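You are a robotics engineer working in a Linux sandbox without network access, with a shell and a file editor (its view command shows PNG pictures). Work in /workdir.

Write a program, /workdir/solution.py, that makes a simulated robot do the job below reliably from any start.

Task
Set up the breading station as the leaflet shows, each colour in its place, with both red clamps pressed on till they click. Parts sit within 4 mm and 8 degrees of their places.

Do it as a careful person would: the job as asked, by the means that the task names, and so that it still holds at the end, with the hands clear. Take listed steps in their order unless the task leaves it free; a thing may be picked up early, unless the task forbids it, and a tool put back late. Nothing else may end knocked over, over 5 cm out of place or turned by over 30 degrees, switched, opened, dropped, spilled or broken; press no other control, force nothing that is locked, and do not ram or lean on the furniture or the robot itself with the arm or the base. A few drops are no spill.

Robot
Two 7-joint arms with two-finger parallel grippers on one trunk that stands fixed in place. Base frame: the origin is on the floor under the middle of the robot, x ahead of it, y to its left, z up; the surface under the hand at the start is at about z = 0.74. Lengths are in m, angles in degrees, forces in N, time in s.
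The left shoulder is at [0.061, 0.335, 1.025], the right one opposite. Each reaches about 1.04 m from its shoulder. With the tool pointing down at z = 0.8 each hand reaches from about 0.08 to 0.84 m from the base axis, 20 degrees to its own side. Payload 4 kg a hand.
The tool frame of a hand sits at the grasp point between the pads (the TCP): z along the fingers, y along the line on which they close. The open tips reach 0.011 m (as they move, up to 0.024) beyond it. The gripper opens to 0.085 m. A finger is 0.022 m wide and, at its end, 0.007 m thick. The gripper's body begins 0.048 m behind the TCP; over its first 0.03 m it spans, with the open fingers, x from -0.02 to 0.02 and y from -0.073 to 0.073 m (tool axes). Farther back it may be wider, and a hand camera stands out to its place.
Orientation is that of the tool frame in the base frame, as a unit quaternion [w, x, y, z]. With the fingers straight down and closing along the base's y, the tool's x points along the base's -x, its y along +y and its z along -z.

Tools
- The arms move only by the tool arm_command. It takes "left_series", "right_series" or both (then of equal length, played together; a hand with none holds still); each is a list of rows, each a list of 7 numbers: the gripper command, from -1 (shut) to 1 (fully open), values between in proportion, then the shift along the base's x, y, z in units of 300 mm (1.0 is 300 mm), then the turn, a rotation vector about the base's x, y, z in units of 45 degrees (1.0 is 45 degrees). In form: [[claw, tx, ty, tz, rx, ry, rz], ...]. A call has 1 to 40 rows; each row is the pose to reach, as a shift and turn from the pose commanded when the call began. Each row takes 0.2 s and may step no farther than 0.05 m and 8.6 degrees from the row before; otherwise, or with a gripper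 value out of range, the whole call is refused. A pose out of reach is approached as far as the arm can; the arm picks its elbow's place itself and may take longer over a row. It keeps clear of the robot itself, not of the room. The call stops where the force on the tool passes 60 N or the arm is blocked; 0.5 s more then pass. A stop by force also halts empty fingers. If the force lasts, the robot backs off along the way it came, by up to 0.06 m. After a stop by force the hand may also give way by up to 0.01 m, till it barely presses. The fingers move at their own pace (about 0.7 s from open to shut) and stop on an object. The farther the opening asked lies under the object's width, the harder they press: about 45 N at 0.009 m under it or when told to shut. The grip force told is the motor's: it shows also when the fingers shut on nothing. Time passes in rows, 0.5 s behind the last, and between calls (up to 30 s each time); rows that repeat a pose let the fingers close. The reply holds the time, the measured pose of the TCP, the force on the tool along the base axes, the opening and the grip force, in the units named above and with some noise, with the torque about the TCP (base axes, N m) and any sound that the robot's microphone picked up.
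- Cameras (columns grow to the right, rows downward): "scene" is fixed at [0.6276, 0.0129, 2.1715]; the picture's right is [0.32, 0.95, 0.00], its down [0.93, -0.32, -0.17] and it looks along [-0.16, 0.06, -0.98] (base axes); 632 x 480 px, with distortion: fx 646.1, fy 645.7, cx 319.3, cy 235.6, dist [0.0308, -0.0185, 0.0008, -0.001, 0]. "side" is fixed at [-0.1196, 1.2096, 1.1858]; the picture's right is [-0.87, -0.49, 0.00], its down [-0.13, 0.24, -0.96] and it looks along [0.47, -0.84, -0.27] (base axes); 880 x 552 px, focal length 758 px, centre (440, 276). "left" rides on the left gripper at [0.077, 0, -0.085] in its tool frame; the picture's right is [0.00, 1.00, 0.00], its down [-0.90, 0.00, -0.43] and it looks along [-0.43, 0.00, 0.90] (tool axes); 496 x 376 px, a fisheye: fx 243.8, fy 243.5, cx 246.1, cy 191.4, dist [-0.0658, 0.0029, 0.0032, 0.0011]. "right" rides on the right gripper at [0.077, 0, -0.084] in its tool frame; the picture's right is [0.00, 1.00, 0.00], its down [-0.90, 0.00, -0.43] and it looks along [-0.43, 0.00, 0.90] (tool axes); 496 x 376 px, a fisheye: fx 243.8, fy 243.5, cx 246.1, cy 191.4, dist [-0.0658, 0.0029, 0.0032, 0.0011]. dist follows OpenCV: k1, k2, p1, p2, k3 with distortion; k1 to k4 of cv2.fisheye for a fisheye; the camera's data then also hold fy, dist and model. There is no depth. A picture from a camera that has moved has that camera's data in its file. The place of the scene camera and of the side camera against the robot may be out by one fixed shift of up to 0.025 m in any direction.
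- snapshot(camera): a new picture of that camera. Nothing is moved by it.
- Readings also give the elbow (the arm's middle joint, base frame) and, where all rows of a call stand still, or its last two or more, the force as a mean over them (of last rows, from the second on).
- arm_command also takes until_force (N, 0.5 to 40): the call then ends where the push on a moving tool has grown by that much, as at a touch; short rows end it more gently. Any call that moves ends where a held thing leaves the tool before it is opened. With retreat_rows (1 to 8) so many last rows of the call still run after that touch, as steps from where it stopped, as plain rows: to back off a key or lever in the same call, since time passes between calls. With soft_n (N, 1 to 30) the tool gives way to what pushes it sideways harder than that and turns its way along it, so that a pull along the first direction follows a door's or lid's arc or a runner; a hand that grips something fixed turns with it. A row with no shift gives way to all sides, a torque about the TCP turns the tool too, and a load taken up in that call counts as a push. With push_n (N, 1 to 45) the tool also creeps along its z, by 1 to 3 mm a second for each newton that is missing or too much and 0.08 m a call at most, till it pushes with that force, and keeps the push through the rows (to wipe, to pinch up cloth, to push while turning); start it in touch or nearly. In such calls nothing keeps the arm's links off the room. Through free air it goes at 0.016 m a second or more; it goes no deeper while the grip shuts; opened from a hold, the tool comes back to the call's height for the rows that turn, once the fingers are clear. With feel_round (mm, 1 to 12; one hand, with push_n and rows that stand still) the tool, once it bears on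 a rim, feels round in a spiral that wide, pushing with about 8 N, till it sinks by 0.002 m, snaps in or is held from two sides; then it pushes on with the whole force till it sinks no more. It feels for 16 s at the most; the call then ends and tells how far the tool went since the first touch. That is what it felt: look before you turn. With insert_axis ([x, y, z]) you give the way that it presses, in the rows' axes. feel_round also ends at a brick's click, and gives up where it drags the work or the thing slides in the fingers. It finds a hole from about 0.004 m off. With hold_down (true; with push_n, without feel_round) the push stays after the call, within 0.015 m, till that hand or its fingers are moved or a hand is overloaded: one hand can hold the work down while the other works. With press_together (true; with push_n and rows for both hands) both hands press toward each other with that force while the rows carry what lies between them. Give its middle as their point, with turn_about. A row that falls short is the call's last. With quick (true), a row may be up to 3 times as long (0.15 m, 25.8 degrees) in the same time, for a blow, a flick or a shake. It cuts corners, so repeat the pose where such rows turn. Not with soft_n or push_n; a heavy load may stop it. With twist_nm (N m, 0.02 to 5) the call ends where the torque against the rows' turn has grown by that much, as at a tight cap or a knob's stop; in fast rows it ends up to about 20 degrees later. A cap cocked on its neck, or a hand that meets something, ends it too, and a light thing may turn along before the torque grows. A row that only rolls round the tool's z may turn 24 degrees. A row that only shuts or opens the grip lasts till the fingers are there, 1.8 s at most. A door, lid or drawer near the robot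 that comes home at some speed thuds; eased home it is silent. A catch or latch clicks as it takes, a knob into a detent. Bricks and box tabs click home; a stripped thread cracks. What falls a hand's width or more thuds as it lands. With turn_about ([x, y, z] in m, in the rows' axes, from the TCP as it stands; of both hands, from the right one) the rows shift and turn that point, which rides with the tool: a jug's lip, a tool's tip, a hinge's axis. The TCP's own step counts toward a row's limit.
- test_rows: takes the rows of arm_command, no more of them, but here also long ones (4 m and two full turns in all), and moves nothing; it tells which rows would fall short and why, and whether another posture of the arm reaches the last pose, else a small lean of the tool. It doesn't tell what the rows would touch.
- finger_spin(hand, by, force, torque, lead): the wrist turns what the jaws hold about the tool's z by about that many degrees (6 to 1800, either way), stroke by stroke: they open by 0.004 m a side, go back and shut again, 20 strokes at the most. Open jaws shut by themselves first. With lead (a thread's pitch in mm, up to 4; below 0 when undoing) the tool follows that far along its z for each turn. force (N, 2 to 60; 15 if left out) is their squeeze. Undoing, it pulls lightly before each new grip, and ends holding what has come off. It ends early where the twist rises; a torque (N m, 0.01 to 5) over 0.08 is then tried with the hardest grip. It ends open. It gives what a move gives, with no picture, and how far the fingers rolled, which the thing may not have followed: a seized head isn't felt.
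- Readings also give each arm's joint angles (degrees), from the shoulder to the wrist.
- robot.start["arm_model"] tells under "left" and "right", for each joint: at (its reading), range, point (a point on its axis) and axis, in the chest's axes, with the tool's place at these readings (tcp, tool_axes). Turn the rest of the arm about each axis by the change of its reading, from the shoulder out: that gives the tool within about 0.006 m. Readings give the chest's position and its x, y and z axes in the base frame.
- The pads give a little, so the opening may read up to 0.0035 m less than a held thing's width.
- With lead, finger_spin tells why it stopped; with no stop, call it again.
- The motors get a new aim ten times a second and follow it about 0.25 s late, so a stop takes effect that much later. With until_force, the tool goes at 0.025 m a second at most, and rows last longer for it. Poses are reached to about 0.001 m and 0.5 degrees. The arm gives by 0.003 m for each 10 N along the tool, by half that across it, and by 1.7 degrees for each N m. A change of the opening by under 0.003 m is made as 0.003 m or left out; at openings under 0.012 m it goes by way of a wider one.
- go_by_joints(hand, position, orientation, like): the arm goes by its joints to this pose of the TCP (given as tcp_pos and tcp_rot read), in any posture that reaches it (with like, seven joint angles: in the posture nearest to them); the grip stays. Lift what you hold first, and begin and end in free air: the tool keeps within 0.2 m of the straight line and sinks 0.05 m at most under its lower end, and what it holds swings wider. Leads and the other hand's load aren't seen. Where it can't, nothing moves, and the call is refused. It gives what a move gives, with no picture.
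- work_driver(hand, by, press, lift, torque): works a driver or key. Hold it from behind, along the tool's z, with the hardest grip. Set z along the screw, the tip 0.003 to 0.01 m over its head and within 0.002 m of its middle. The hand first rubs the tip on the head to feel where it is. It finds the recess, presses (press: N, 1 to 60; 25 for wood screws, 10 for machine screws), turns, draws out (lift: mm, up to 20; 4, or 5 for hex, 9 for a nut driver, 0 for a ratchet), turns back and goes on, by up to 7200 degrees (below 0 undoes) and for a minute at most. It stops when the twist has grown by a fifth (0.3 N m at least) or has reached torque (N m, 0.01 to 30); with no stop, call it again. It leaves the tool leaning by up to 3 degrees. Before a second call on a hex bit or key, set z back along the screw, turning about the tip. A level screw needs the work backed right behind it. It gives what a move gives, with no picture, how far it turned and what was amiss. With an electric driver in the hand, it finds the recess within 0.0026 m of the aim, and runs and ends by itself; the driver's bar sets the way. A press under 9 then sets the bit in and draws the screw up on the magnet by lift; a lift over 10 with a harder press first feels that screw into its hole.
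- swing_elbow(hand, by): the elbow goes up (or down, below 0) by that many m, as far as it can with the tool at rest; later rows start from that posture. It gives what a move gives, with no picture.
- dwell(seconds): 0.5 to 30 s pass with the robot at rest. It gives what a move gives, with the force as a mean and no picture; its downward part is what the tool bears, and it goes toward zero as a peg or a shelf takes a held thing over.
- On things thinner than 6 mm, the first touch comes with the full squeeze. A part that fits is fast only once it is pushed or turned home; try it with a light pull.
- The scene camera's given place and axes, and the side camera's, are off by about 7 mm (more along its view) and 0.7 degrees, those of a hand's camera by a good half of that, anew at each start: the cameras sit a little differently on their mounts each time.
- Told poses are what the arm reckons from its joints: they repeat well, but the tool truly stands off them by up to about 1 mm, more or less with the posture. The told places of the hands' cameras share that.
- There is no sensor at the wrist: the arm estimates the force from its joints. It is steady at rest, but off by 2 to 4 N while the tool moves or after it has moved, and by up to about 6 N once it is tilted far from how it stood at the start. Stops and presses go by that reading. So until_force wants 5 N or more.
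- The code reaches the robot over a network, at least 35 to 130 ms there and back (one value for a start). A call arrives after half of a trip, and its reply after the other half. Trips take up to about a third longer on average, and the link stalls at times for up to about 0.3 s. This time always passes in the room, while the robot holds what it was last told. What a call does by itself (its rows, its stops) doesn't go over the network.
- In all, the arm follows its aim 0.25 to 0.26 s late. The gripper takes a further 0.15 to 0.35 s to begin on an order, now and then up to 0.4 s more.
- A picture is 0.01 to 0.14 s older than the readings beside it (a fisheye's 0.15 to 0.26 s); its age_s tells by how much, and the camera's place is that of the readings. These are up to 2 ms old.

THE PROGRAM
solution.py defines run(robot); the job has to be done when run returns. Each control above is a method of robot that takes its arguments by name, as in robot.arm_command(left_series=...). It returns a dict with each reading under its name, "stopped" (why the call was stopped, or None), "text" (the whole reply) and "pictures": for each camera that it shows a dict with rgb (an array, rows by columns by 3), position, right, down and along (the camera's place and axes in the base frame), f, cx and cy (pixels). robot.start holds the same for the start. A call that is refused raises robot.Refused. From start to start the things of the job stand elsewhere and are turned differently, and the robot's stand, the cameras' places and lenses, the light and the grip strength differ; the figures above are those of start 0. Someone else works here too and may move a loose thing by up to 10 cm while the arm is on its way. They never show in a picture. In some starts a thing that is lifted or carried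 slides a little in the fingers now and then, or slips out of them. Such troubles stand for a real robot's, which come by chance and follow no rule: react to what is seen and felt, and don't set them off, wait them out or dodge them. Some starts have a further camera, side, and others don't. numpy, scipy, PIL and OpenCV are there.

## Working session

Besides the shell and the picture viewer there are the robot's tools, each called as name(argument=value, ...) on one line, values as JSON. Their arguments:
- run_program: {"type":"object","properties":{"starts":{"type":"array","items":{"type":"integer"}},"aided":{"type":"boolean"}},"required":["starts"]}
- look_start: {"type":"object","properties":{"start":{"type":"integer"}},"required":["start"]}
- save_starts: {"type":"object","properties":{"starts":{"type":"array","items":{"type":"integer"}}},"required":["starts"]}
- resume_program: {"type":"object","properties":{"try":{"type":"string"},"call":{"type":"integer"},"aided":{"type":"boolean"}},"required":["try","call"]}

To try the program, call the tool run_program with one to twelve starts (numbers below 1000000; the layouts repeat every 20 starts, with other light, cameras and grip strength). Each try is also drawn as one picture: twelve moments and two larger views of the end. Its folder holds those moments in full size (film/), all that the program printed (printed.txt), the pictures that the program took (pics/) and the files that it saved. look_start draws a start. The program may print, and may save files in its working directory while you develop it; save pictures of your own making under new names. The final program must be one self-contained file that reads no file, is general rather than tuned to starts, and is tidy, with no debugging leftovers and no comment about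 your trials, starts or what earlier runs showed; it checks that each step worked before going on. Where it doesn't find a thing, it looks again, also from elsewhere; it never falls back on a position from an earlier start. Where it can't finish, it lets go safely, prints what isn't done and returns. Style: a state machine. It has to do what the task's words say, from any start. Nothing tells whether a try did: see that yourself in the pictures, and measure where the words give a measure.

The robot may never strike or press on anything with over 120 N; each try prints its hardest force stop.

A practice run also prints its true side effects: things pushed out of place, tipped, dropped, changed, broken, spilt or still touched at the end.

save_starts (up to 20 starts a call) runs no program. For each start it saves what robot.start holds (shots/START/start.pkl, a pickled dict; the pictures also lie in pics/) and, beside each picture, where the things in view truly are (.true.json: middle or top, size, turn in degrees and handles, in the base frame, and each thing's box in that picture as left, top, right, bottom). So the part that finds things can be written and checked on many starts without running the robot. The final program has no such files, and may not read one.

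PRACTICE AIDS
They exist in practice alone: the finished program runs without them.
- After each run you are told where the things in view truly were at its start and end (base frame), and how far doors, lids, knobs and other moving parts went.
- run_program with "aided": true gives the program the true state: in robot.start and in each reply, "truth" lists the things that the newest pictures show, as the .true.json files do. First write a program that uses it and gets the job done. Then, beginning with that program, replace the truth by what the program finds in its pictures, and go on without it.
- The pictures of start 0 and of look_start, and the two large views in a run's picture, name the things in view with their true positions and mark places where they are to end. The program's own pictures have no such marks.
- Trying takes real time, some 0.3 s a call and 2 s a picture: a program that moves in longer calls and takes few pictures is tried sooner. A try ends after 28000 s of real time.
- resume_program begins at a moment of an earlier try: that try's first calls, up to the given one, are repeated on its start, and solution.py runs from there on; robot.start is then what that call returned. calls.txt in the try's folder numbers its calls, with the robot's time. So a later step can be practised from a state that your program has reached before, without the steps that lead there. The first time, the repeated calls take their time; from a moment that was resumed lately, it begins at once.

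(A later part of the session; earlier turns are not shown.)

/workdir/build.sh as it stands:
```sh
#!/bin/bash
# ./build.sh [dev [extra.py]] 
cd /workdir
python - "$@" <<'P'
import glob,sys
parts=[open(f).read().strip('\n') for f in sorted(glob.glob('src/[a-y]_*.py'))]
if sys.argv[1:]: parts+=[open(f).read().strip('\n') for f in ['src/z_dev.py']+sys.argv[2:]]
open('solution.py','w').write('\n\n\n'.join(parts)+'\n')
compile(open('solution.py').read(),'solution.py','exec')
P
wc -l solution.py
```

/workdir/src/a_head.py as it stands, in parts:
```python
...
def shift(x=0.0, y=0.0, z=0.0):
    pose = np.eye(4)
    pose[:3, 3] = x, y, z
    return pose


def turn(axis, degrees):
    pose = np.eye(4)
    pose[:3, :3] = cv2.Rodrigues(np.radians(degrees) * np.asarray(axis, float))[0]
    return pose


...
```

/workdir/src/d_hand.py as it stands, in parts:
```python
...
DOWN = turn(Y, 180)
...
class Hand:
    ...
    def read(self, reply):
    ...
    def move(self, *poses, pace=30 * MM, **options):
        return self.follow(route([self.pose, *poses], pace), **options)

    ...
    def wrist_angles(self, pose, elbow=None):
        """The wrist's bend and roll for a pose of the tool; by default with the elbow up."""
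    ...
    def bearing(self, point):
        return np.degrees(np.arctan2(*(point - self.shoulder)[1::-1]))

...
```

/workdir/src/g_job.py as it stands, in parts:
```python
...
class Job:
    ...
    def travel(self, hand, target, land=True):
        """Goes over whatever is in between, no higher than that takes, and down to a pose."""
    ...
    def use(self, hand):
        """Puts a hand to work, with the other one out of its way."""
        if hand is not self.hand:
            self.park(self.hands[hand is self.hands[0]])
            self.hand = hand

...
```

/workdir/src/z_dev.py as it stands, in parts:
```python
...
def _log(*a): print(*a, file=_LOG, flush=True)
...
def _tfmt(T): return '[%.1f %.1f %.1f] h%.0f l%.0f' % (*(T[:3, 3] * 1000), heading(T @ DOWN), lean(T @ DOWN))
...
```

View /workdir/view/a.png

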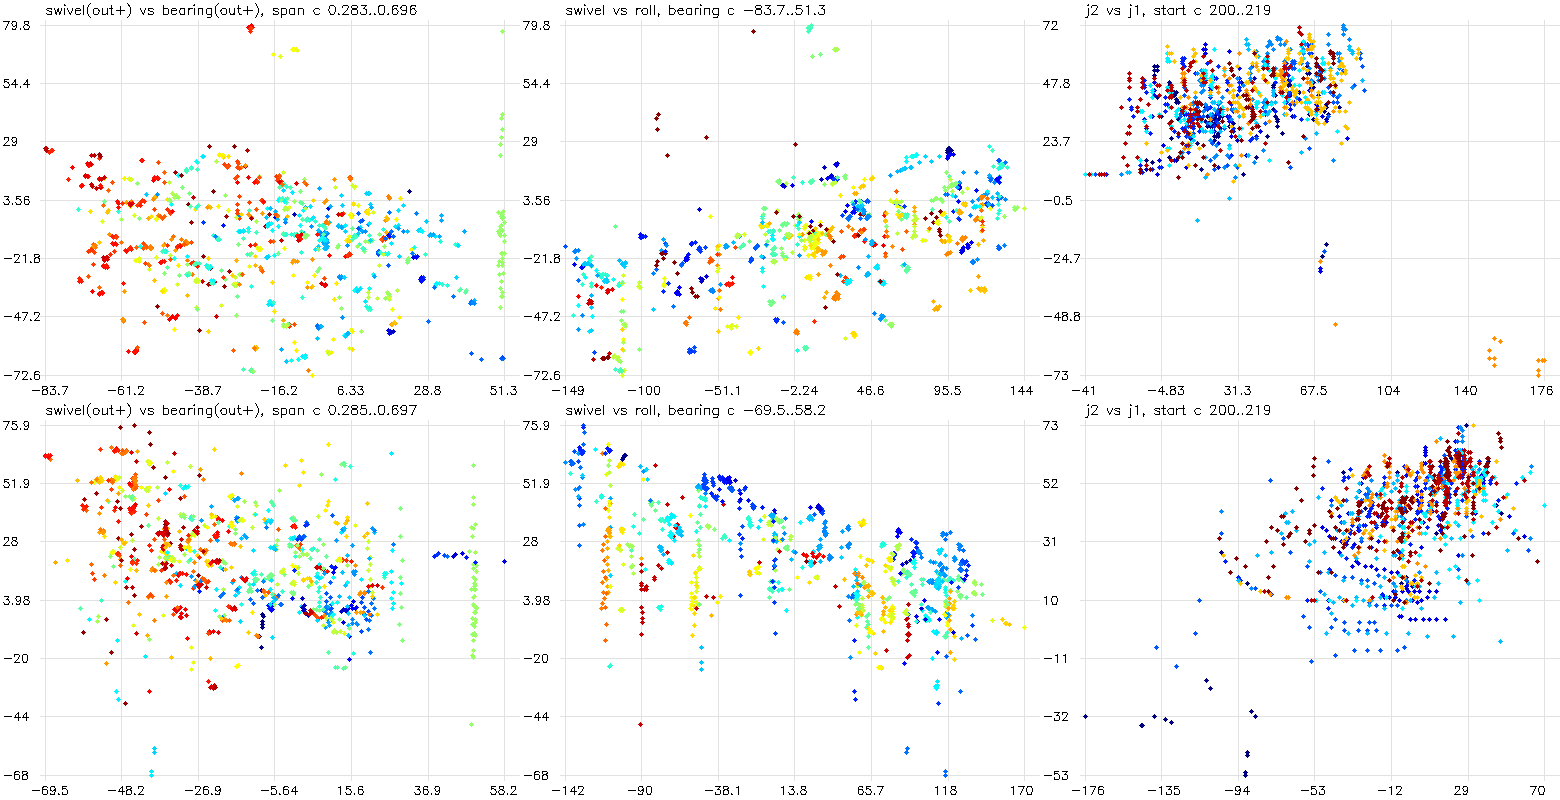

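```bash
cd /workdir; cat > dev/x1.py <<'E'
def _dev_setup(j):
    h = j.hands[1]; j.use(h); r = j.robot
    def at(p, roll): return shift(*p) @ turn(Z, h.bearing(np.array(p)) + 180 - roll) @ DOWN
    def rep(tag): _log('>>', tag, 'roll(up) %.0f' % h.wrist_angles(h.pose)[1], 'elbow', h.elbow, 'pose', _tfmt(h.pose), h.reply['right_joint angles'])
    p = (0.40, -0.40, 0.93)
    j.travel(h, at(p, 60)); h.read(r.swing_elbow(hand='right', by=0.3)); rep('swing')
    for roll in range(100, 261, 20):
        h.move(at(p, roll)); rep(roll)
    h.move(at(p, 150)); h.move(at(p, 60)); h.read(r.swing_elbow(hand='right', by=0.3)); rep('swing')
    for roll in range(-20, -261, -30):
        h.move(at(p, roll)); rep(roll)
    h.move(at(p, -150)); rep('back'); h.read(r.swing_elbow(hand='right', by=0.3)); rep('swing')
    h.move(at(p, -60)); h.move(at(p, 30)); h.move(at(p, 120)); rep('120')
    q = list(h.reply['right_joint angles']); q[6] -= 60
    h.read(r.go_by_joints(hand='right', position=h.reply['right_tcp_pos'], orientation=h.reply['right_tcp_rot'], like=q)); rep('like')
    for roll in range(140, 241, 20):
        h.move(at(p, roll)); rep(roll)
    raise SystemError
E
./build.sh dev dev/x1.py
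```

```text
1528 solution.py
```

run_program(starts=[2], aided=true)

```text
start 2: the program ran to its end; ended at 85 s after 36 calls; force stops 0; side effects: none; picture: runs/008_start2/film.png
truly, at the start (base frame, m): breading station base middle [0.489, 0.001, 0.776], turned -92.0 degrees; white breading pan middle [0.529, 0.409, 0.764], turned -9.0 degrees; sifting grid middle [0.634, -0.279, 0.767], turned 0.0 degrees; white flour sign middle [0.605, -0.393, 0.785], turned -90.0 degrees; blue breading pan middle [0.417, 0.428, 0.764], turned -9.0 degrees; sifting grid middle [0.52, -0.279, 0.767], turned 0.0 degrees; blue buttermilk sign middle [0.66, -0.393, 0.785], turned -90.0 degrees; yellow breading pan middle [0.642, 0.391, 0.764], turned -9.0 degrees; sifting grid middle [0.4, -0.291, 0.768], turned 117.0 degrees; yellow crumbs sign middle [0.55, -0.393, 0.785], turned -90.0 degrees; blue-topped salt shaker middle [0.398, 0.313, 0.787], turned -99.0 degrees; black-topped pepper shaker middle [0.623, 0.276, 0.787], turned -99.0 degrees; purple-topped garlic shaker middle [0.553, 0.284, 0.787], turned -7.0 degrees; green measuring teaspoon middle [0.489, -0.42, 0.801], turned -90.0 degrees; orange measuring tablespoon middle [0.495, -0.367, 0.807], turned -90.0 degrees; red rim clamp middle [0.435, -0.393, 0.753], turned -90.0 degrees
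truly, at the end (base frame, m): breading station base middle [0.489, 0.001, 0.776], turned -92.0 degrees; white breading pan middle [0.529, 0.409, 0.764], turned -9.0 degrees; sifting grid middle [0.634, -0.279, 0.767], turned 0.0 degrees; white flour sign middle [0.605, -0.393, 0.785], turned -90.0 degrees; blue breading pan middle [0.417, 0.428, 0.764], turned -9.0 degrees; sifting grid middle [0.52, -0.279, 0.767], turned 0.0 degrees; blue buttermilk sign middle [0.66, -0.393, 0.785], turned -90.0 degrees; yellow breading pan middle [0.642, 0.391, 0.764], turned -9.0 degrees; sifting grid middle [0.4, -0.291, 0.768], turned 117.0 degrees; yellow crumbs sign middle [0.55, -0.393, 0.785], turned -90.0 degrees; blue-topped salt shaker middle [0.398, 0.313, 0.787], turned -99.0 degrees; black-topped pepper shaker middle [0.623, 0.276, 0.787], turned -99.0 degrees; purple-topped garlic shaker middle [0.553, 0.284, 0.787], turned -7.0 degrees; green measuring teaspoon middle [0.489, -0.42, 0.801], turned -90.0 degrees; orange measuring tablespoon middle [0.495, -0.367, 0.807], turned -90.0 degrees; red rim clamp middle [0.435, -0.393, 0.753], turned -90.0 degrees
Traceback (most recent call last):
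  File "solution.py", line 1502, in run
    _dev_setup(j)
    ~~~~~~~~~~^^^
  File "solution.py", line 1528, in _dev_setup
    raise SystemError
SystemError
```

```bash
cd /workdir; grep -E "^>>|swing|go_by|reach" runs/008_start2/log.txt | cut -c1-330
```

```text
   3 swing_elbow t: 11.2
>> swing roll(up) 60 elbow [ 0.1631 -0.328   1.4329] pose [399.3 -400.6 929.7] h109 l0 [4.5, 13.8, 20.4, 115.1, -6.4, 52.1, -51.7]
>> 100 roll(up) 100 elbow [ 0.165 -0.316  1.432] pose [400.1 -399.4 930.2] h69 l0 [11.1, 14.2, 27.7, 115.2, -8.0, 52.4, -89.7]
>> 120 roll(up) 120 elbow [ 0.1689 -0.3091  1.4309] pose [400.2 -400.4 930.0] h49 l0 [13.9, 14.9, 31.7, 114.9, -9.5, 53.1, -108.2]
>> 140 roll(up) 140 elbow [ 0.168 -0.303  1.431] pose [399.9 -399.6 930.1] h29 l0 [17.3, 14.8, 35.7, 115.6, -10.8, 52.5, -126.6]
>> 160 roll(up) 159 elbow [ 0.173  -0.2958  1.4291] pose [399.9 -400.4 930.4] h9 l0 [19.9, 15.6, 40.0, 115.3, -12.9, 53.5, -144.1]
>> 180 roll(up) -180 elbow [ 0.175  -0.287   1.4269] pose [399.8 -399.3 930.0] h-11 l0 [24.0, 16.3, 44.6, 115.5, -14.0, 53.6, -162.8]
>> 200 roll(up) -160 elbow [ 0.187  -0.2541  1.419 ] pose [400.2 -400.6 929.7] h-31 l0 [34.1, 19.9, 59.4, 115.8, -20.6, 55.6, -175.1]
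>> 220 roll(up) -140 elbow [ 0.2338 -0.1681  1.372 ] pose [400.3 -400.1 929.5] h-51 l0 [45.6, 33.5, 84.7, 116.1, -37.0, 65.6, -175.2]
>> 240 roll(up) -120 elbow [ 0.3179 -0.0979  1.2629] pose [399.4 -399.7 930.3] h-71 l0 [44.2, 54.6, 105.6, 116.2, -52.0, 86.8, -175.1]
>> 260 roll(up) -101 elbow [ 0.4171 -0.12    1.0989] pose [398.7 -400.7 929.3] h-90 l0 [32.6, 79.2, 128.1, 116.2, -60.7, 117.4, -175.3]
   15 swing_elbow t: 36.5
>> swing roll(up) 60 elbow [ 0.1631 -0.325   1.4329] pose [400.0 -400.6 930.2] h109 l0 [6.3, 13.8, 22.2, 115.1, -6.6, 52.0, -51.5]
>> -20 roll(up) -19 elbow [ 0.1579 -0.3449  1.4339] pose [399.7 -399.3 929.6] h-171 l0 [-5.5, 13.5, 7.5, 114.8, -2.1, 51.7, 23.0]
>> -50 roll(up) -50 elbow [ 0.1582 -0.3539  1.4329] pose [400.3 -400.6 930.7] h-141 l0 [-10.4, 13.8, 2.0, 114.1, -0.7, 52.3, 52.2]
>> -80 roll(up) -80 elbow [ 0.1572 -0.361   1.4331] pose [400.6 -399.7 929.9] h-111 l0 [-14.7, 14.0, -3.6, 114.1, 1.1, 52.0, 79.9]
>> -110 roll(up) -110 elbow [ 0.1542 -0.3689  1.433 ] pose [399.5 -400.0 929.9] h-81 l0 [-19.3, 14.1, -9.1, 114.2, 2.8, 51.9, 107.9]
>> -140 roll(up) -140 elbow [ 0.1521 -0.377   1.4331] pose [399.7 -399.8 929.6] h-51 l0 [-24.1, 14.4, -14.8, 114.2, 4.6, 51.8, 136.1]
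>> -170 roll(up) -170 elbow [ 0.1519 -0.387   1.4312] pose [400.1 -400.1 930.4] h-21 l0 [-28.9, 15.2, -20.8, 113.6, 6.6, 52.5, 163.9]
>> -200 roll(up) 160 elbow [ 0.1481 -0.4681  1.412 ] pose [400.3 -400.0 929.7] h9 l0 [-54.7, 23.6, -57.0, 112.9, 23.8, 56.2, 175.5]
>> -230 roll(up) 130 elbow [ 0.1809 -0.6169  1.308 ] pose [399.9 -400.7 929.7] h39 l0 [-64.9, 48.6, -92.1, 113.0, 50.6, 76.3, 175.2]
   24 t54 r 6 rows  -> [0.3991, -0.3988, 0.9298] F[1.6, -0.4, 0.9] w85.1 j[-51, 82, -124, 113, 66, 117, 176]  right hand out of reach, approached as far as the arm can: row 4 (row 4: joint 6, 7 at its end (1 is at the shoulder); short by 0.001 m and 3.0 degrees)
>> -260 roll(up) 103 elbow [ 0.3118 -0.661   1.089 ] pose [399.1 -398.8 929.8] h66 l0 [-50.6, 81.9, -124.5, 113.1, 66.5, 117.4, 175.5]
>> back roll(up) -150 elbow [ 0.2051 -0.643   1.2659] pose [400.1 -399.8 930.0] h-41 l0 [-63.0, 55.9, -98.6, 112.5, 55.2, 84.6, 89.0]
   26 swing_elbow t: 61.9
>> swing roll(up) -150 elbow [ 0.1521 -0.3918  1.4309] pose [400.1 -399.8 930.5] h-41 l0 [-30.9, 15.6, -23.7, 113.4, 8.0, 52.8, 142.5]
>> 120 roll(up) 120 elbow [ 0.1669 -0.3188  1.4319] pose [400.1 -400.2 930.3] h49 l0 [9.1, 14.4, 25.9, 114.7, -7.9, 53.0, -109.7]
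   30 go_by_joints t: 75.2
>> like roll(up) 120 elbow [ 0.1551 -0.3832  1.431 ] pose [400.1 -400.3 930.0] h50 l1 [-26.3, 15.3, -17.7, 113.3, 5.8, 53.0, -124.8]
>> 140 roll(up) 140 elbow [ 0.1508 -0.374   1.4331] pose [399.9 -400.1 930.0] h29 l0 [-22.6, 14.1, -13.0, 114.4, 4.1, 51.5, -143.6]
>> 160 roll(up) 159 elbow [ 0.154  -0.369   1.4331] pose [400.2 -399.7 930.3] h10 l0 [-19.3, 14.1, -8.9, 114.1, 2.5, 52.0, -161.3]
>> 180 roll(up) -179 elbow [ 0.1599 -0.339   1.434 ] pose [399.7 -399.9 930.1] h-11 l0 [-1.8, 13.6, 11.9, 114.8, -3.3, 51.9, -175.6]
>> 200 roll(up) -160 elbow [ 0.186 -0.256  1.419] pose [399.8 -399.9 930.1] h-31 l0 [33.6, 19.6, 58.9, 115.8, -20.6, 55.6, -175.1]
>> 220 roll(up) -140 elbow [ 0.234  -0.168   1.3721] pose [400.2 -400.5 929.5] h-51 l0 [45.5, 33.5, 84.7, 116.2, -37.1, 65.5, -175.3]
>> 240 roll(up) -120 elbow [ 0.3171 -0.0971  1.2628] pose [400.3 -399.6 930.5] h-71 l0 [44.4, 54.6, 105.6, 116.1, -52.0, 86.7, -175.2]
```

```bash
cd /workdir/runs; for s in 200 205; do grep -n -B14 -A22 -m1 "not in the fingers" 007_start$s/log.txt | cut -c1-300; echo; done; grep -c FREED 007*/log.txt
```

```text
433-   238 view 91
434-      fit kept [468.9 -180.5 743.8] h-0.0 l0.1 sup 0.97 n 731 col 0.83 merit 0.97 sh [-0.2 -0.  -0.2] tn [-0.1 -0.  -0. ] tries 1
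435-   track grid for the yellow pan True newest 0.97 n 198
436-   239 t417 l 3 rows {'until_force': 8} -> [0.4664, -0.1793, 0.7918] F[-1.2, 1.7, 0.4] w32.5 j[64, 55, 21, 71, -19, 48, -10]  
437-   240 t418 l 2 rows  -> [0.4664, -0.1794, 0.7918] F[-0.9, 1.2, 0.4] w13.9 j[64, 55, 22, 71, -19, 48, -10]  
438-   241 t420 l 8 rows  -> [0.4663, -0.179, 0.8215] F[-0.9, 0.6, -3.3] w13.6 j[64, 52, 22, 70, -18, 51, -11]  
439-   242 view 92
440-      fit FREED (kept 0.36) [469.3 -180.3 762.1] h-1.7 l4.7 sup 0.65 n 193 col 0.86 merit 0.65 sh [-3.9  1.1 11. ] tn [1.9 4.1 2.1] tries 8
441-== carry grid for the yellow pan real 724
442-   243 t424 l 22 rows  -> [0.4341, -0.0932, 0.9534] F[-0.3, -1.0, 1.0] w0.0 j[73, 39, 38, 75, -18, 68, -55] STOPPED stopped in row 13 (left hand): the held thing left the tool; the commanded  
443-   244 view 93
444-   245 t425 l 2 rows  -> [0.4343, -0.0931, 0.9534] F[0.6, 0.0, 0.5] w31.9 j[73, 39, 38, 75, -18, 68, -55]  
445-   246 t426 l 3 rows  -> [0.4311, -0.0929, 0.9738] F[-1.0, 0.2, -3.5] w31.9 j[73, 38, 39, 73, -17, 71, -56]  
446-   247 t428 l 4 rows  -> [0.4243, -0.0943, 1.023] F[0.1, 0.6, -0.6] w31.9 j[74, 35, 39, 68, -16, 78, -57]  
447:## grid for the yellow pan: it is not in the fingers
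448-== search grid for the yellow pan real 738
449-   248 t434 l 30 rows  -> [0.2998, 0.6194, 1.0493] F[0.3, -0.5, -1.2] w31.9 j[71, -24, 100, 96, 24, 80, -83]  
450-   249 t439 r 21 rows  -> [0.3672, -0.1487, 0.9364] F[0.2, -0.2, -3.0] w85.3 j[-109, -22, -136, 109, -3, 56, -94]  
451-   250 view 94
452-   251 t443 r 14 rows  -> [0.3703, -0.0432, 0.9379] F[-0.7, -0.6, -1.9] w85.3 j[-111, -19, -150, 109, -3, 45, -36]  
453-   252 view 95
454-   253 t446 r 13 rows  -> [0.5073, -0.0389, 0.9373] F[-0.5, -0.7, -1.4] w85.3 j[-139, -32, -156, 88, -25, 58, 65]  
455-   254 view 96
456-   255 t449 r 11 rows  -> [0.5016, -0.1387, 0.9374] F[1.0, 0.6, -1.1] w85.3 j[-146, -35, -145, 86, -31, 74, 130]  
457-   256 view 97
458-   found green spoon [434.6 -319.1 743.1] h-88.1 l0.8 sup 0.88 n 87 col 0.86 merit 0.88
459-   identify missing: ['grid for the yellow pan'] trays ['[456.6 453.8 739.9] h0.3 l0.2', '[470.0 -229.7 740.0] h0.0 l0.1']
460-## grid for the yellow pan: not found
461-== choose grid for the yellow pan real 774
462-== search grid for the yellow pan real 774
463-   257 t457 r 25 rows  -> [0.3872, -0.1471, 0.9377] F[0.3, -0.1, -2.5] w85.3 j[-89, -45, -88, 111, -41, 66, -28]  
464-   258 t459 r 6 rows  -> [0.3668, -0.1484, 0.9378] F[-0.1, -0.2, -3.4] w85.3 j[-90, -52, -83, 109, -42, 76, -51]  
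465-   259 view 98
466-   260 t463 r 14 rows  -> [0.3701, -0.0434, 0.9371] F[0.1, 0.6, -1.3] w85.3 j[-85, -32, -108, 109, -32, 52, -8]  
467-   261 view 99
468-   262 t466 r 13 rows  -> [0.5069, -0.039, 0.9373] F[0.3, -0.3, -1.2] w85.3 j[-130, -34, -141, 88, -35, 62, 72]  
469-   263 view 100

105-   track yellow pan True newest 0.84 n 117
106-== grasp yellow pan real 214
107-   69 t144 l 3 rows  -> [0.5336, 0.4511, 0.8281] F[-0.6, -0.8, 1.7] w20.5 j[14, 50, 55, 94, -48, 65, 58]  
108-   70 t146 l 9 rows {'until_force': 8} -> [0.5347, 0.4483, 0.793] F[-0.2, -0.7, 1.6] w20.5 j[14, 53, 53, 96, -52, 62, 61]  
109-   71 view 31
110-      fit kept [530.6 385.9 744.1] h177.3 l0.4 sup 0.86 n 340 col 0.64 merit 0.82 sh [ 0.1 -0.1  0.1] tn [-0.3  0.2  0.1] tries 2
111-   track yellow pan True newest 0.80 n 105
112-   72 t148 l 3 rows {'until_force': 8} -> [0.5336, 0.4477, 0.7937] F[-0.7, -1.1, 1.6] w20.5 j[14, 53, 53, 96, -52, 62, 62]  
113-   73 t149 l 2 rows  -> [0.5336, 0.4477, 0.7936] F[-0.5, -0.9, 1.7] w2.9 j[14, 53, 53, 96, -52, 62, 62]  
114-   74 t152 l 8 rows  -> [0.5335, 0.4482, 0.8243] F[0.9, -0.8, 1.6] w0.0 j[14, 50, 54, 95, -49, 65, 59] STOPPED stopped in row 8 (left hand): the held thing left the tool; the commanded p 
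115-   75 view 32
116-   76 t153 l 2 rows  -> [0.5334, 0.4482, 0.8241] F[0.8, -0.7, 1.7] w20.9 j[14, 50, 54, 95, -49, 65, 59]  
117-   77 t154 l 3 rows  -> [0.5338, 0.4498, 0.8445] F[0.0, -1.5, 1.3] w20.9 j[14, 48, 55, 93, -47, 67, 58]  
118-   78 t156 l 4 rows  -> [0.5338, 0.4551, 0.8935] F[-0.2, -1.4, 1.0] w20.9 j[15, 45, 58, 90, -43, 73, 55]  
119:## yellow pan: it is not in the fingers
120-== search yellow pan real 234
121-   79 t160 l 18 rows  -> [0.4597, 0.3307, 0.9378] F[0.0, -2.0, 2.2] w20.9 j[18, 24, 38, 103, -27, 66, 131]  
122-   80 view 33
123-   81 t163 l 14 rows  -> [0.4658, 0.4341, 0.9375] F[-1.0, -0.7, 0.5] w20.9 j[21, 22, 56, 112, -36, 54, 80]  
124-   82 view 34
125-   83 t167 l 14 rows  -> [0.604, 0.4405, 0.9366] F[-0.6, -1.4, 1.1] w20.9 j[31, 50, 75, 86, -47, 69, -6]  
126-   84 view 35
127-   85 t170 l 11 rows  -> [0.5994, 0.3408, 0.9379] F[-0.6, -1.1, 1.0] w20.9 j[40, 61, 86, 74, -50, 89, -66]  
128-   86 view 36
129-   found yellow pan [531.2 388.5 743.3] h176.9 l0.5 sup 0.92 n 394 col 0.74 merit 0.92
130-   found blue shaker [297.9 281.6 745.0] h2.7 l0.2 sup 0.85 n 257 col 0.99 merit 0.85
131-   found black shaker [525.6 270.9 744.1] h-2.8 l0.5 sup 0.87 n 188 col 0.57 merit 0.79
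132-   found purple shaker [411.2 276.0 743.6] h0.1 l0.4 sup 0.81 n 251 col 0.95 merit 0.81
133-   identify missing: ['white sign'] trays ['[419.2 -331.0 739.9] h-0.0 l0.1', '[415.7 350.7 740.0] h177.3 l0.1']
134-== choose yellow pan real 257
135-   plan yellow pan [531.2 388.5 743.3] h176.9 l0.5 left cost 0.11 grasp [-0.0 -62.1 49.5] h-0 l5 goal [124.0 -37.0 20.0] h0.0 l0.0
136-== approach yellow pan real 257
137-   87 t178 l 18 rows  -> [0.5311, 0.3974, 0.922] F[-0.2, -0.3, 1.3] w20.9 j[23, 40, 59, 92, -40, 73, 48]  
138-   88 view 37
139-      fit kept [530.9 388.8 743.8] h176.9 l0.5 sup 0.99 n 121 col 0.74 merit 0.99 sh [-0.1  0.1 -0.2] tn [ 0.2  0.4 -0. ] tries 1
140-   track yellow pan True newest 0.99 n 121
141-   89 t180 l 9 rows  -> [0.5354, 0.4574, 0.8631] F[0.0, -1.0, 2.4] w20.9 j[14, 47, 56, 92, -44, 69, 56]  

007_start200/log.txt:4
007_start201/log.txt:0
007_start202/log.txt:0
007_start203/log.txt:3
007_start204/log.txt:5
007_start205/log.txt:2
007_start206/log.txt:1
007_start207/log.txt:2
007_start213/log.txt:3
007_start214/log.txt:2
007_start218/log.txt:5
007_start219/log.txt:0
```

View /workdir/runs/007_start200/film.png

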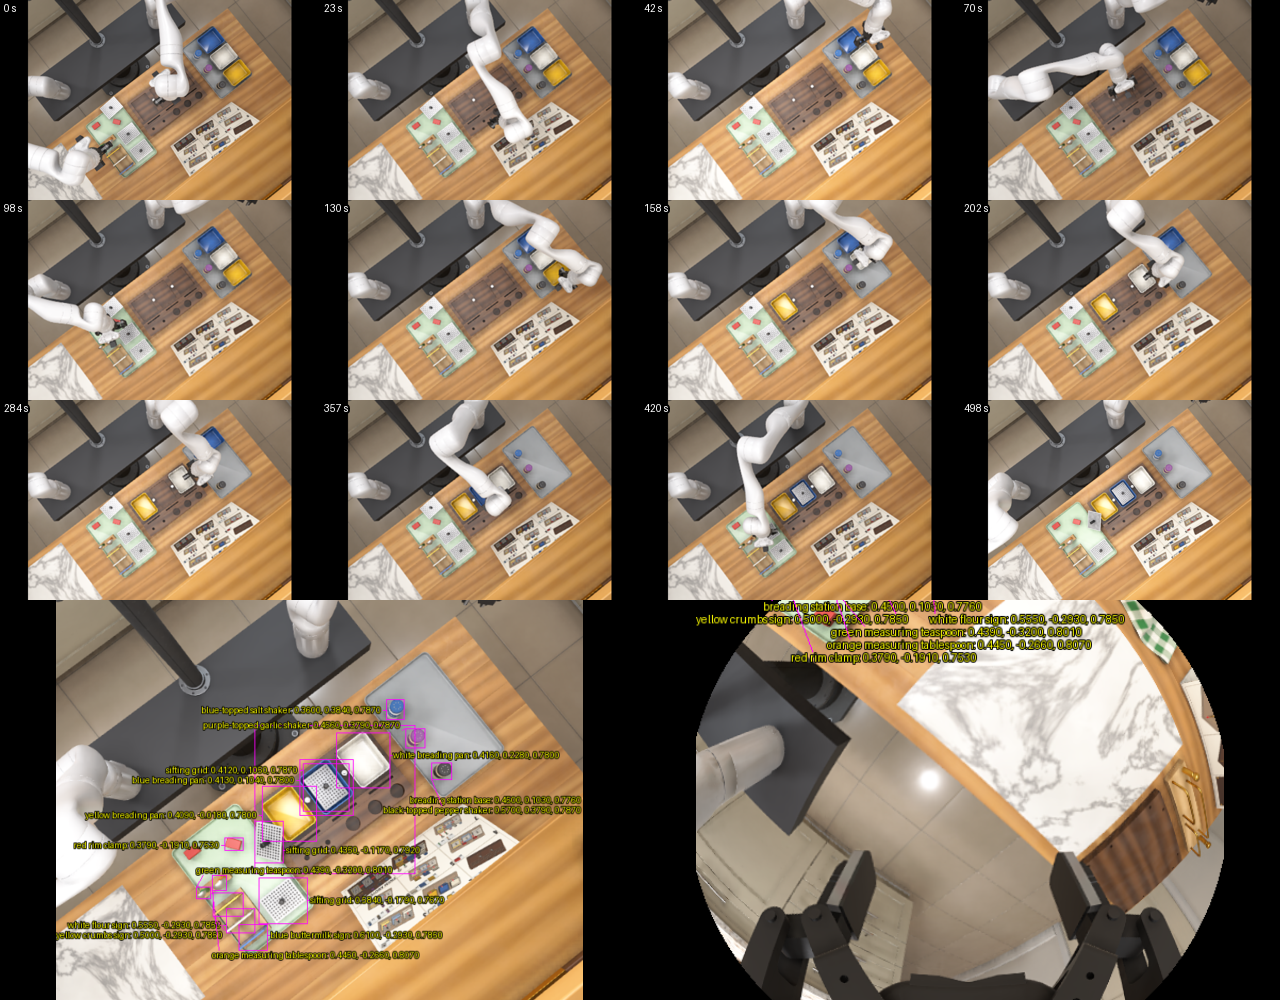

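```bash
cd /workdir/runs; F='grep -v " view " | cut -c1-250'; echo 219; grep -n -A48 -m1 "== carry white sign" 007_start219/log.txt | grep -v " view " | grep -v "base True"| cut -c1-260;  echo 213; grep -n -B10 -A8 -m1 "it has moved" 007_start213/log.txt | grep -v " view "| cut -c1-200
```

```text
219
528:== carry white sign real 786
529-   284 t477 r 27 rows  -> [0.4701, 0.0687, 0.9079] F[0.0, 1.3, 0.5] w4.9 j[17, 58, -66, 69, 51, 82, 15]  
531-      fit kept [469.1 70.1 819.6] h91.5 l0.3 sup 0.90 n 53 col 0.91 merit 0.90 sh [1.  0.  0.4] tn [ 0.1 -0.  -0.3] tries 1
533-   286 t479 r 5 rows  -> [0.4692, 0.0673, 0.8743] F[-1.7, 1.2, -0.3] w4.9 j[17, 60, -64, 72, 52, 78, 14]  
535-      fit kept [468.5 67.8 786.0] h92.0 l0.4 sup 0.89 n 54 col 0.79 merit 0.89 sh [-0.   0.4 -0. ] tn [ 0.2 -0.1 -0.1] tries 1
537-== insert white sign real 805
538-   288 t480 r 2 rows  -> [0.4689, 0.0678, 0.8712] F[0.0, 3.0, 0.4] w4.9 j[17, 59, -64, 73, 52, 78, 14]  
539-   289 t483 r 12 rows {'until_force': 8} -> [0.4695, 0.0676, 0.8521] F[-1.0, 0.3, 2.5] w4.9 j[17, 61, -62, 74, 53, 75, 14] STOPPED stopped in row 12 (right hand): the force on the tool changed by as much as 
541-      fit kept [468.4 70.9 763.3] h92.1 l1.4 sup 0.90 n 44 col 0.79 merit 0.90 sh [ 0.7 -0.1  0.6] tn [0.3 1.3 0.1] tries 1
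542-   291 t485 r 7 rows  -> [0.4698, 0.0676, 0.8783] F[0.3, 0.2, 0.3] w4.9 j[17, 59, -63, 72, 51, 78, 15]  
543-## white sign: it did not go in
544-== carry white sign real 821
545-   292 t487 r 6 rows  -> [0.4692, 0.0675, 0.9092] F[0.5, 0.4, 0.3] w4.9 j[18, 56, -63, 69, 50, 82, 16]  
547-      fit kept [470.1 66.9 820.4] h92.1 l1.3 sup 0.90 n 53 col 0.90 merit 0.90 sh [-0.5  0.2 -0.1] tn [-0.4 -1.1 -0.2] tries 1
549-   294 t489 r 5 rows  -> [0.469, 0.0676, 0.8749] F[-1.1, 1.5, 1.8] w4.9 j[17, 59, -63, 72, 51, 78, 14]  
551-      fit kept [468.2 68.2 786.8] h91.6 l0.3 sup 0.96 n 53 col 0.79 merit 0.96 sh [-0.2 -0.1 -0.7] tn [ 0.  -0.2 -0.2] tries 1
553-== insert white sign real 829
554-   296 t490 r 2 rows  -> [0.4688, 0.0677, 0.871] F[-0.6, 0.0, 2.9] w4.9 j[17, 59, -63, 73, 52, 77, 13]  
555-   297 t493 r 12 rows {'until_force': 8} -> [0.4696, 0.0677, 0.8521] F[-1.2, 1.0, 9.1] w4.9 j[17, 60, -62, 74, 52, 75, 13]  
556-   298 t510 r 3 rows {'push_n': 8, 'feel_round': 3, 'insert_axis': [0, 0, -1]} -> [0.4712, 0.0695, 0.8521] F[-1.6, -2.0, 7.9] w5.2 j[18, 60, -60, 73, 50, 74, 15]  the right tool went since the first touch: [0.0015, 0.0017, -0.0002]
557-   299 t511 r 2 rows  -> [0.4713, 0.0695, 0.8521] F[-1.7, -0.4, 4.8] w4.9 j[18, 60, -60, 73, 50, 74, 15]  
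559-      fit kept [469.4 72.7 763.4] h92.0 l1.6 sup 0.90 n 44 col 0.80 merit 0.90 sh [ 0.5 -0.1  0.6] tn [0.5 1.4 0.1] tries 1
560-   301 t513 r 7 rows  -> [0.4719, 0.0695, 0.8764] F[0.1, -0.1, -0.2] w4.9 j[18, 58, -60, 71, 49, 76, 16]  
561-## white sign: it did not go in
562-== carry white sign real 906
563-   302 t515 r 6 rows  -> [0.4691, 0.0675, 0.909] F[-0.6, 0.5, -1.5] w4.9 j[19, 55, -60, 69, 47, 81, 17]  
565-      fit kept [468.9 66.5 820.3] h91.6 l1.3 sup 0.90 n 53 col 0.81 merit 0.90 sh [-0.4  0.2 -0. ] tn [ 0.  -1.4  0.2] tries 1
567-   304 t516 r 5 rows  -> [0.4685, 0.0673, 0.8743] F[-0.3, 0.1, -0.1] w4.9 j[18, 57, -60, 73, 50, 76, 14]  
569-      fit kept [468.7 67.6 784.8] h91.5 l0.4 sup 0.95 n 54 col 0.86 merit 0.95 sh [-0.5 -0.2  0.8] tn [-0.3  0.1 -0.1] tries 1
571-== insert white sign real 916
572-   306 t518 r 2 rows  -> [0.4693, 0.0675, 0.8722] F[-0.2, 2.1, 0.3] w4.9 j[18, 58, -60, 73, 50, 76, 15]  
573-   307 t521 r 12 rows {'until_force': 8} -> [0.4693, 0.0685, 0.8519] F[-1.7, -0.3, 4.5] w4.9 j[18, 59, -59, 74, 50, 73, 14]  
575-      fit kept [469.6 70.2 762.2] h92.1 l0.9 sup 0.94 n 44 col 0.80 merit 0.94 sh [0.2 0.  0.2] tn [-0.4  0.9 -0.2] tries 1
576-== release white sign real 927
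213
460-== approach yellow sign real 642
461-   249 t408 l 18 rows  -> [0.3003, 0.6199, 1.0494] F[0.7, -0.8, -0.5] w54.0 j[8, 21, 80, 97, -21, 80, 50]  
462-   250 t414 r 18 rows  -> [0.3907, -0.2419, 0.9313] F[-1.0, 1.1, -0.1] w23.0 j[-36, 32, -74, 113, 35, 62, 37]  
464-      fit FREED (kept 0.37) [451.1 -244.4 742.1] h89.7 l7.8 sup 0.98 n 58 col 0.98 merit 0.98 sh [ 6.1 -1.6 -2.3] tn [-0.2  7.8 -0.2] tries 3
465-   track yellow sign True newest 0.98 n 58
466-   252 t416 r 8 rows  -> [0.4726, -0.2438, 0.8983] F[-1.0, 1.7, 0.9] w23.0 j[-26, 46, -64, 95, 38, 73, 42]  
468-      fit kept [450.0 -243.8 742.9] h90.4 l8.2 sup 0.91 n 116 col 0.97 merit 0.91 sh [-0.8  0.4  0.7] tn [0.4 0.4 0.6] tries 1
469-   track yellow sign True newest 0.93 n 58
470:## yellow sign: it has moved
471-== choose yellow sign real 658
472-   plan yellow sign [450.0 -243.8 742.9] h90.4 l8.2 right cost 0.07 grasp [-0.0 0.0 87.6] h0 l0 goal [124.0 48.0 20.0] h180.0 l0.0
473-== approach yellow sign real 658
474-   254 t422 r 24 rows  -> [0.4204, -0.2439, 0.9359] F[-1.3, -0.2, -0.1] w23.0 j[-6, 22, -26, 104, 11, 63, -94]  
475-   255 t423 r 5 rows  -> [0.4129, -0.246, 0.9376] F[-0.6, 0.2, 0.2] w23.0 j[-5, 22, -23, 103, 6, 65, -109]  
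477-      fit kept [450.1 -241.9 742.9] h90.1 l8.1 sup 0.99 n 58 col 0.83 merit 0.99 sh [-0.   1.7  0. ] tn [ 0.3 -0.1 -0.3] tries 1
478-   track yellow sign True newest 0.99 n 58
```

```bash
cd /workdir/runs; for f in 007*/log.txt; do awk -v f=${f:9:3} '/^==/{s=$2" "$3" "$4} /FREED/{print f, s, $0}' $f; done | sed 's/  */ /g' | cut -c1-190; grep -h "feel_round" 007_start2{02,03,04,05,06,07,13,14,18,19}/log.txt | sed 's/j\[.*\]//' | cut -c1-330
```

```text
200 carry white pan fit FREED (kept 0.31) [415.1 229.7 806.7] h-92.0 l3.0 sup 0.89 n 82 col 0.91 merit 0.89 sh [1.4 0.1 0.3] tn [ 3.3 -0.9 0.2] tries 5
200 carry white pan fit FREED (kept 0.53) [415.2 228.9 807.8] h-91.9 l2.4 sup 0.91 n 80 col 0.90 merit 0.91 sh [-0. -0.3 -0.1] tn [ 2.6 0. -0. ] tries 2
200 carry grid for fit FREED (kept 0.87) [410.6 104.5 838.9] h88.3 l2.4 sup 0.98 n 171 col 0.81 merit 0.98 sh [-2.6 0.4 0.6] tn [-0.1 2.1 0.2] tries 2
200 grasp grid for fit FREED (kept 0.36) [469.3 -180.3 762.1] h-1.7 l4.7 sup 0.65 n 193 col 0.86 merit 0.65 sh [-3.9 1.1 11. ] tn [1.9 4.1 2.1] tries 8
203 inspect blue sign fit FREED (kept 0.46) [577.5 105.3 760.9] h88.9 l3.7 sup 0.90 n 116 col 0.80 merit 0.90 sh [-2.3 0.3 1.3] tn [-0.1 -3.4 0. ] tries 2
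203 inspect orange spoon fit FREED (kept 0.42) [612.3 -50.1 759.4] h-89.8 l2.7 sup 0.85 n 120 col 0.90 merit 0.85 sh [ 1.8 -1.1 -0.6] tn [1.3 2.6 1.3] tries 10
203 review green spoon fit FREED (kept 0.49) [577.9 106.0 760.1] h88.9 l3.8 sup 0.87 n 180 col 0.63 merit 0.83 sh [-2.1 0.9 0.4] tn [ 0.2 -3.6 -0.1] tries 2
204 carry yellow pan fit FREED (kept 0.78) [396.3 -122.9 803.0] h-89.8 l1.1 sup 1.00 n 80 col 0.80 merit 1.00 sh [0.6 0.4 5.1] tn [0.7 0.8 0.3] tries 2
204 grasp right clamp fit FREED (kept 0.74) [274.2 -399.5 773.9] h92.0 l4.7 sup 0.99 n 24 col 0.98 merit 0.59 sh [0. 0.3 0.2] tn [-0.3 -4.8 0.1] tries 2
204 carry right clamp fit FREED (kept 0.64) [397.5 -64.2 819.4] h89.9 l8.9 sup 0.85 n 24 col 0.98 merit 0.51 sh [-0.8 0.1 -1.3] tn [0.1 8.9 0.1] tries 2
204 insert right clamp fit FREED (kept 0.83) [396.7 -59.8 801.0] h90.0 l6.4 sup 0.99 n 22 col 0.98 merit 0.55 sh [-0.7 0.2 2.4] tn [ 0.3 -6.6 0.3] tries 2
204 carry right clamp fit FREED (kept 0.69) [396.9 -63.8 820.6] h89.6 l5.7 sup 0.98 n 24 col 0.98 merit 0.59 sh [ 0.7 -0.2 -2.1] tn [0.7 5.5 0.5] tries 2
205 approach white pan fit FREED (kept 0.82) [416.7 392.3 742.2] h177.4 l0.5 sup 0.94 n 92 col 0.81 merit 0.94 sh [ 0.1 0.6 -1.8] tn [ 0.2 -0.4 0.2] tries 2
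205 insert grid for fit FREED (kept 0.34) [514.9 127.7 763.7] h91.6 l0.2 sup 1.00 n 169 col 0.84 merit 1.00 sh [ 2.8 -0.1 0.7] tn [ 0.3 -0.5 -0.2] tries 2
206 carry grid for fit FREED (kept 0.69) [426.7 70.8 836.6] h92.8 l0.6 sup 0.95 n 195 col 0.80 merit 0.95 sh [0.9 0. 4.1] tn [ 0.1 0.4 -3. ] tries 2
207 carry right clamp fit FREED (kept 0.76) [515.5 -11.7 817.7] h92.2 l4.1 sup 0.86 n 32 col 0.98 merit 0.69 sh [-0. 0.7 0.6] tn [ 0. -3.8 -0.4] tries 2
207 inspect orange spoon fit FREED (kept 0.52) [638.3 -100.0 760.5] h-87.1 l2.2 sup 0.76 n 119 col 0.98 merit 0.76 sh [1.1 1.3 0.4] tn [-0.2 2.4 1.1] tries 10
213 approach yellow sign fit FREED (kept 0.37) [451.1 -244.4 742.1] h89.7 l7.8 sup 0.98 n 58 col 0.98 merit 0.98 sh [ 6.1 -1.6 -2.3] tn [-0.2 7.8 -0.2] tries 3
213 inspect yellow sign fit FREED (kept 0.41) [494.6 27.0 760.3] h93.4 l3.0 sup 0.93 n 116 col 0.93 merit 0.93 sh [-1.9 -0. 0.5] tn [-0.4 -2.8 0.1] tries 2
213 inspect white sign fit FREED (kept 0.35) [481.5 274.0 761.4] h93.7 l4.6 sup 0.90 n 119 col 0.65 merit 0.87 sh [-1.6 -0.9 1.8] tn [-0. -4.3 0.3] tries 2
214 inspect yellow sign fit FREED (kept 0.47) [638.3 -175.8 760.4] h89.4 l4.0 sup 0.94 n 116 col 0.89 merit 0.94 sh [-2.1 -0.1 1. ] tn [-0.1 -4. -0.1] tries 4
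214 carry white sign fit FREED (kept 0.77) [639.3 72.6 816.1] h89.9 l0.3 sup 0.97 n 49 col 0.72 merit 0.97 sh [1.1 0.4 2.6] tn [-0.1 -0.2 -0.4] tries 2
218 grasp right clamp fit FREED (kept 0.83) [411.5 -285.6 774.8] h85.4 l4.5 sup 0.96 n 28 col 0.98 merit 0.67 sh [-1. -0.7 -0.5] tn [ 0.5 4.6 -0.2] tries 2
218 inspect blue sign fit FREED (kept 0.49) [592.5 111.0 761.1] h89.6 l3.4 sup 0.91 n 116 col 0.76 merit 0.91 sh [-2.2 -0.2 0.8] tn [ 0.3 -3.3 -0.1] tries 2
218 inspect orange spoon fit FREED (kept 0.45) [629.0 -44.1 761.8] h-89.1 l3.9 sup 0.83 n 137 col 0.90 merit 0.83 sh [ 3. -0.5 1. ] tn [0.5 4. 1.2] tries 10
218 review green spoon fit FREED (kept 0.48) [592.6 110.9 761.5] h89.8 l3.6 sup 0.90 n 194 col 0.78 merit 0.90 sh [-2.1 -0.2 1.3] tn [ 0.1 -3.5 0.1] tries 2
218 review green spoon fit FREED (kept 0.48) [629.4 -44.2 760.7] h-89.7 l3.5 sup 0.87 n 254 col 0.95 merit 0.87 sh [ 2.9 -0.4 0. ] tn [0.4 3.6 0.6] tries 3
   213 t345 r 3 rows {'push_n': 8, 'feel_round': 2, 'insert_axis': [0, 0, -1]} -> [0.4903, 0.049, 0.8359] F[-0.4, -0.2, 1.3] w26.0 
   262 t445 l 3 rows {'push_n': 8, 'feel_round': 2, 'insert_axis': [0, 0, -1]} -> [0.4933, 0.1707, 0.8321] F[-1.1, -3.1, -1.6] w26.0 
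   413 t678 r 3 rows {'push_n': 8, 'feel_round': 2, 'insert_axis': [0, 0, -1]} -> [0.6509, -0.0987, 0.8745] F[-0.2, 1.0, 0.3] w19.2 
   218 t382 r 3 rows {'push_n': 8, 'feel_round': 2, 'insert_axis': [0, 0, -1]} -> [0.5109, 0.0482, 0.8465] F[-1.0, 2.6, 8.8] w40.0 
   425 t697 r 3 rows {'push_n': 8, 'feel_round': 2, 'insert_axis': [0, 0, -1]} -> [0.6421, -0.0428, 0.8746] F[-1.1, 1.0, 0.4] w19.3 
   298 t510 r 3 rows {'push_n': 8, 'feel_round': 3, 'insert_axis': [0, 0, -1]} -> [0.4712, 0.0695, 0.8521] F[-1.6, -2.0, 7.9] w5.2 
```

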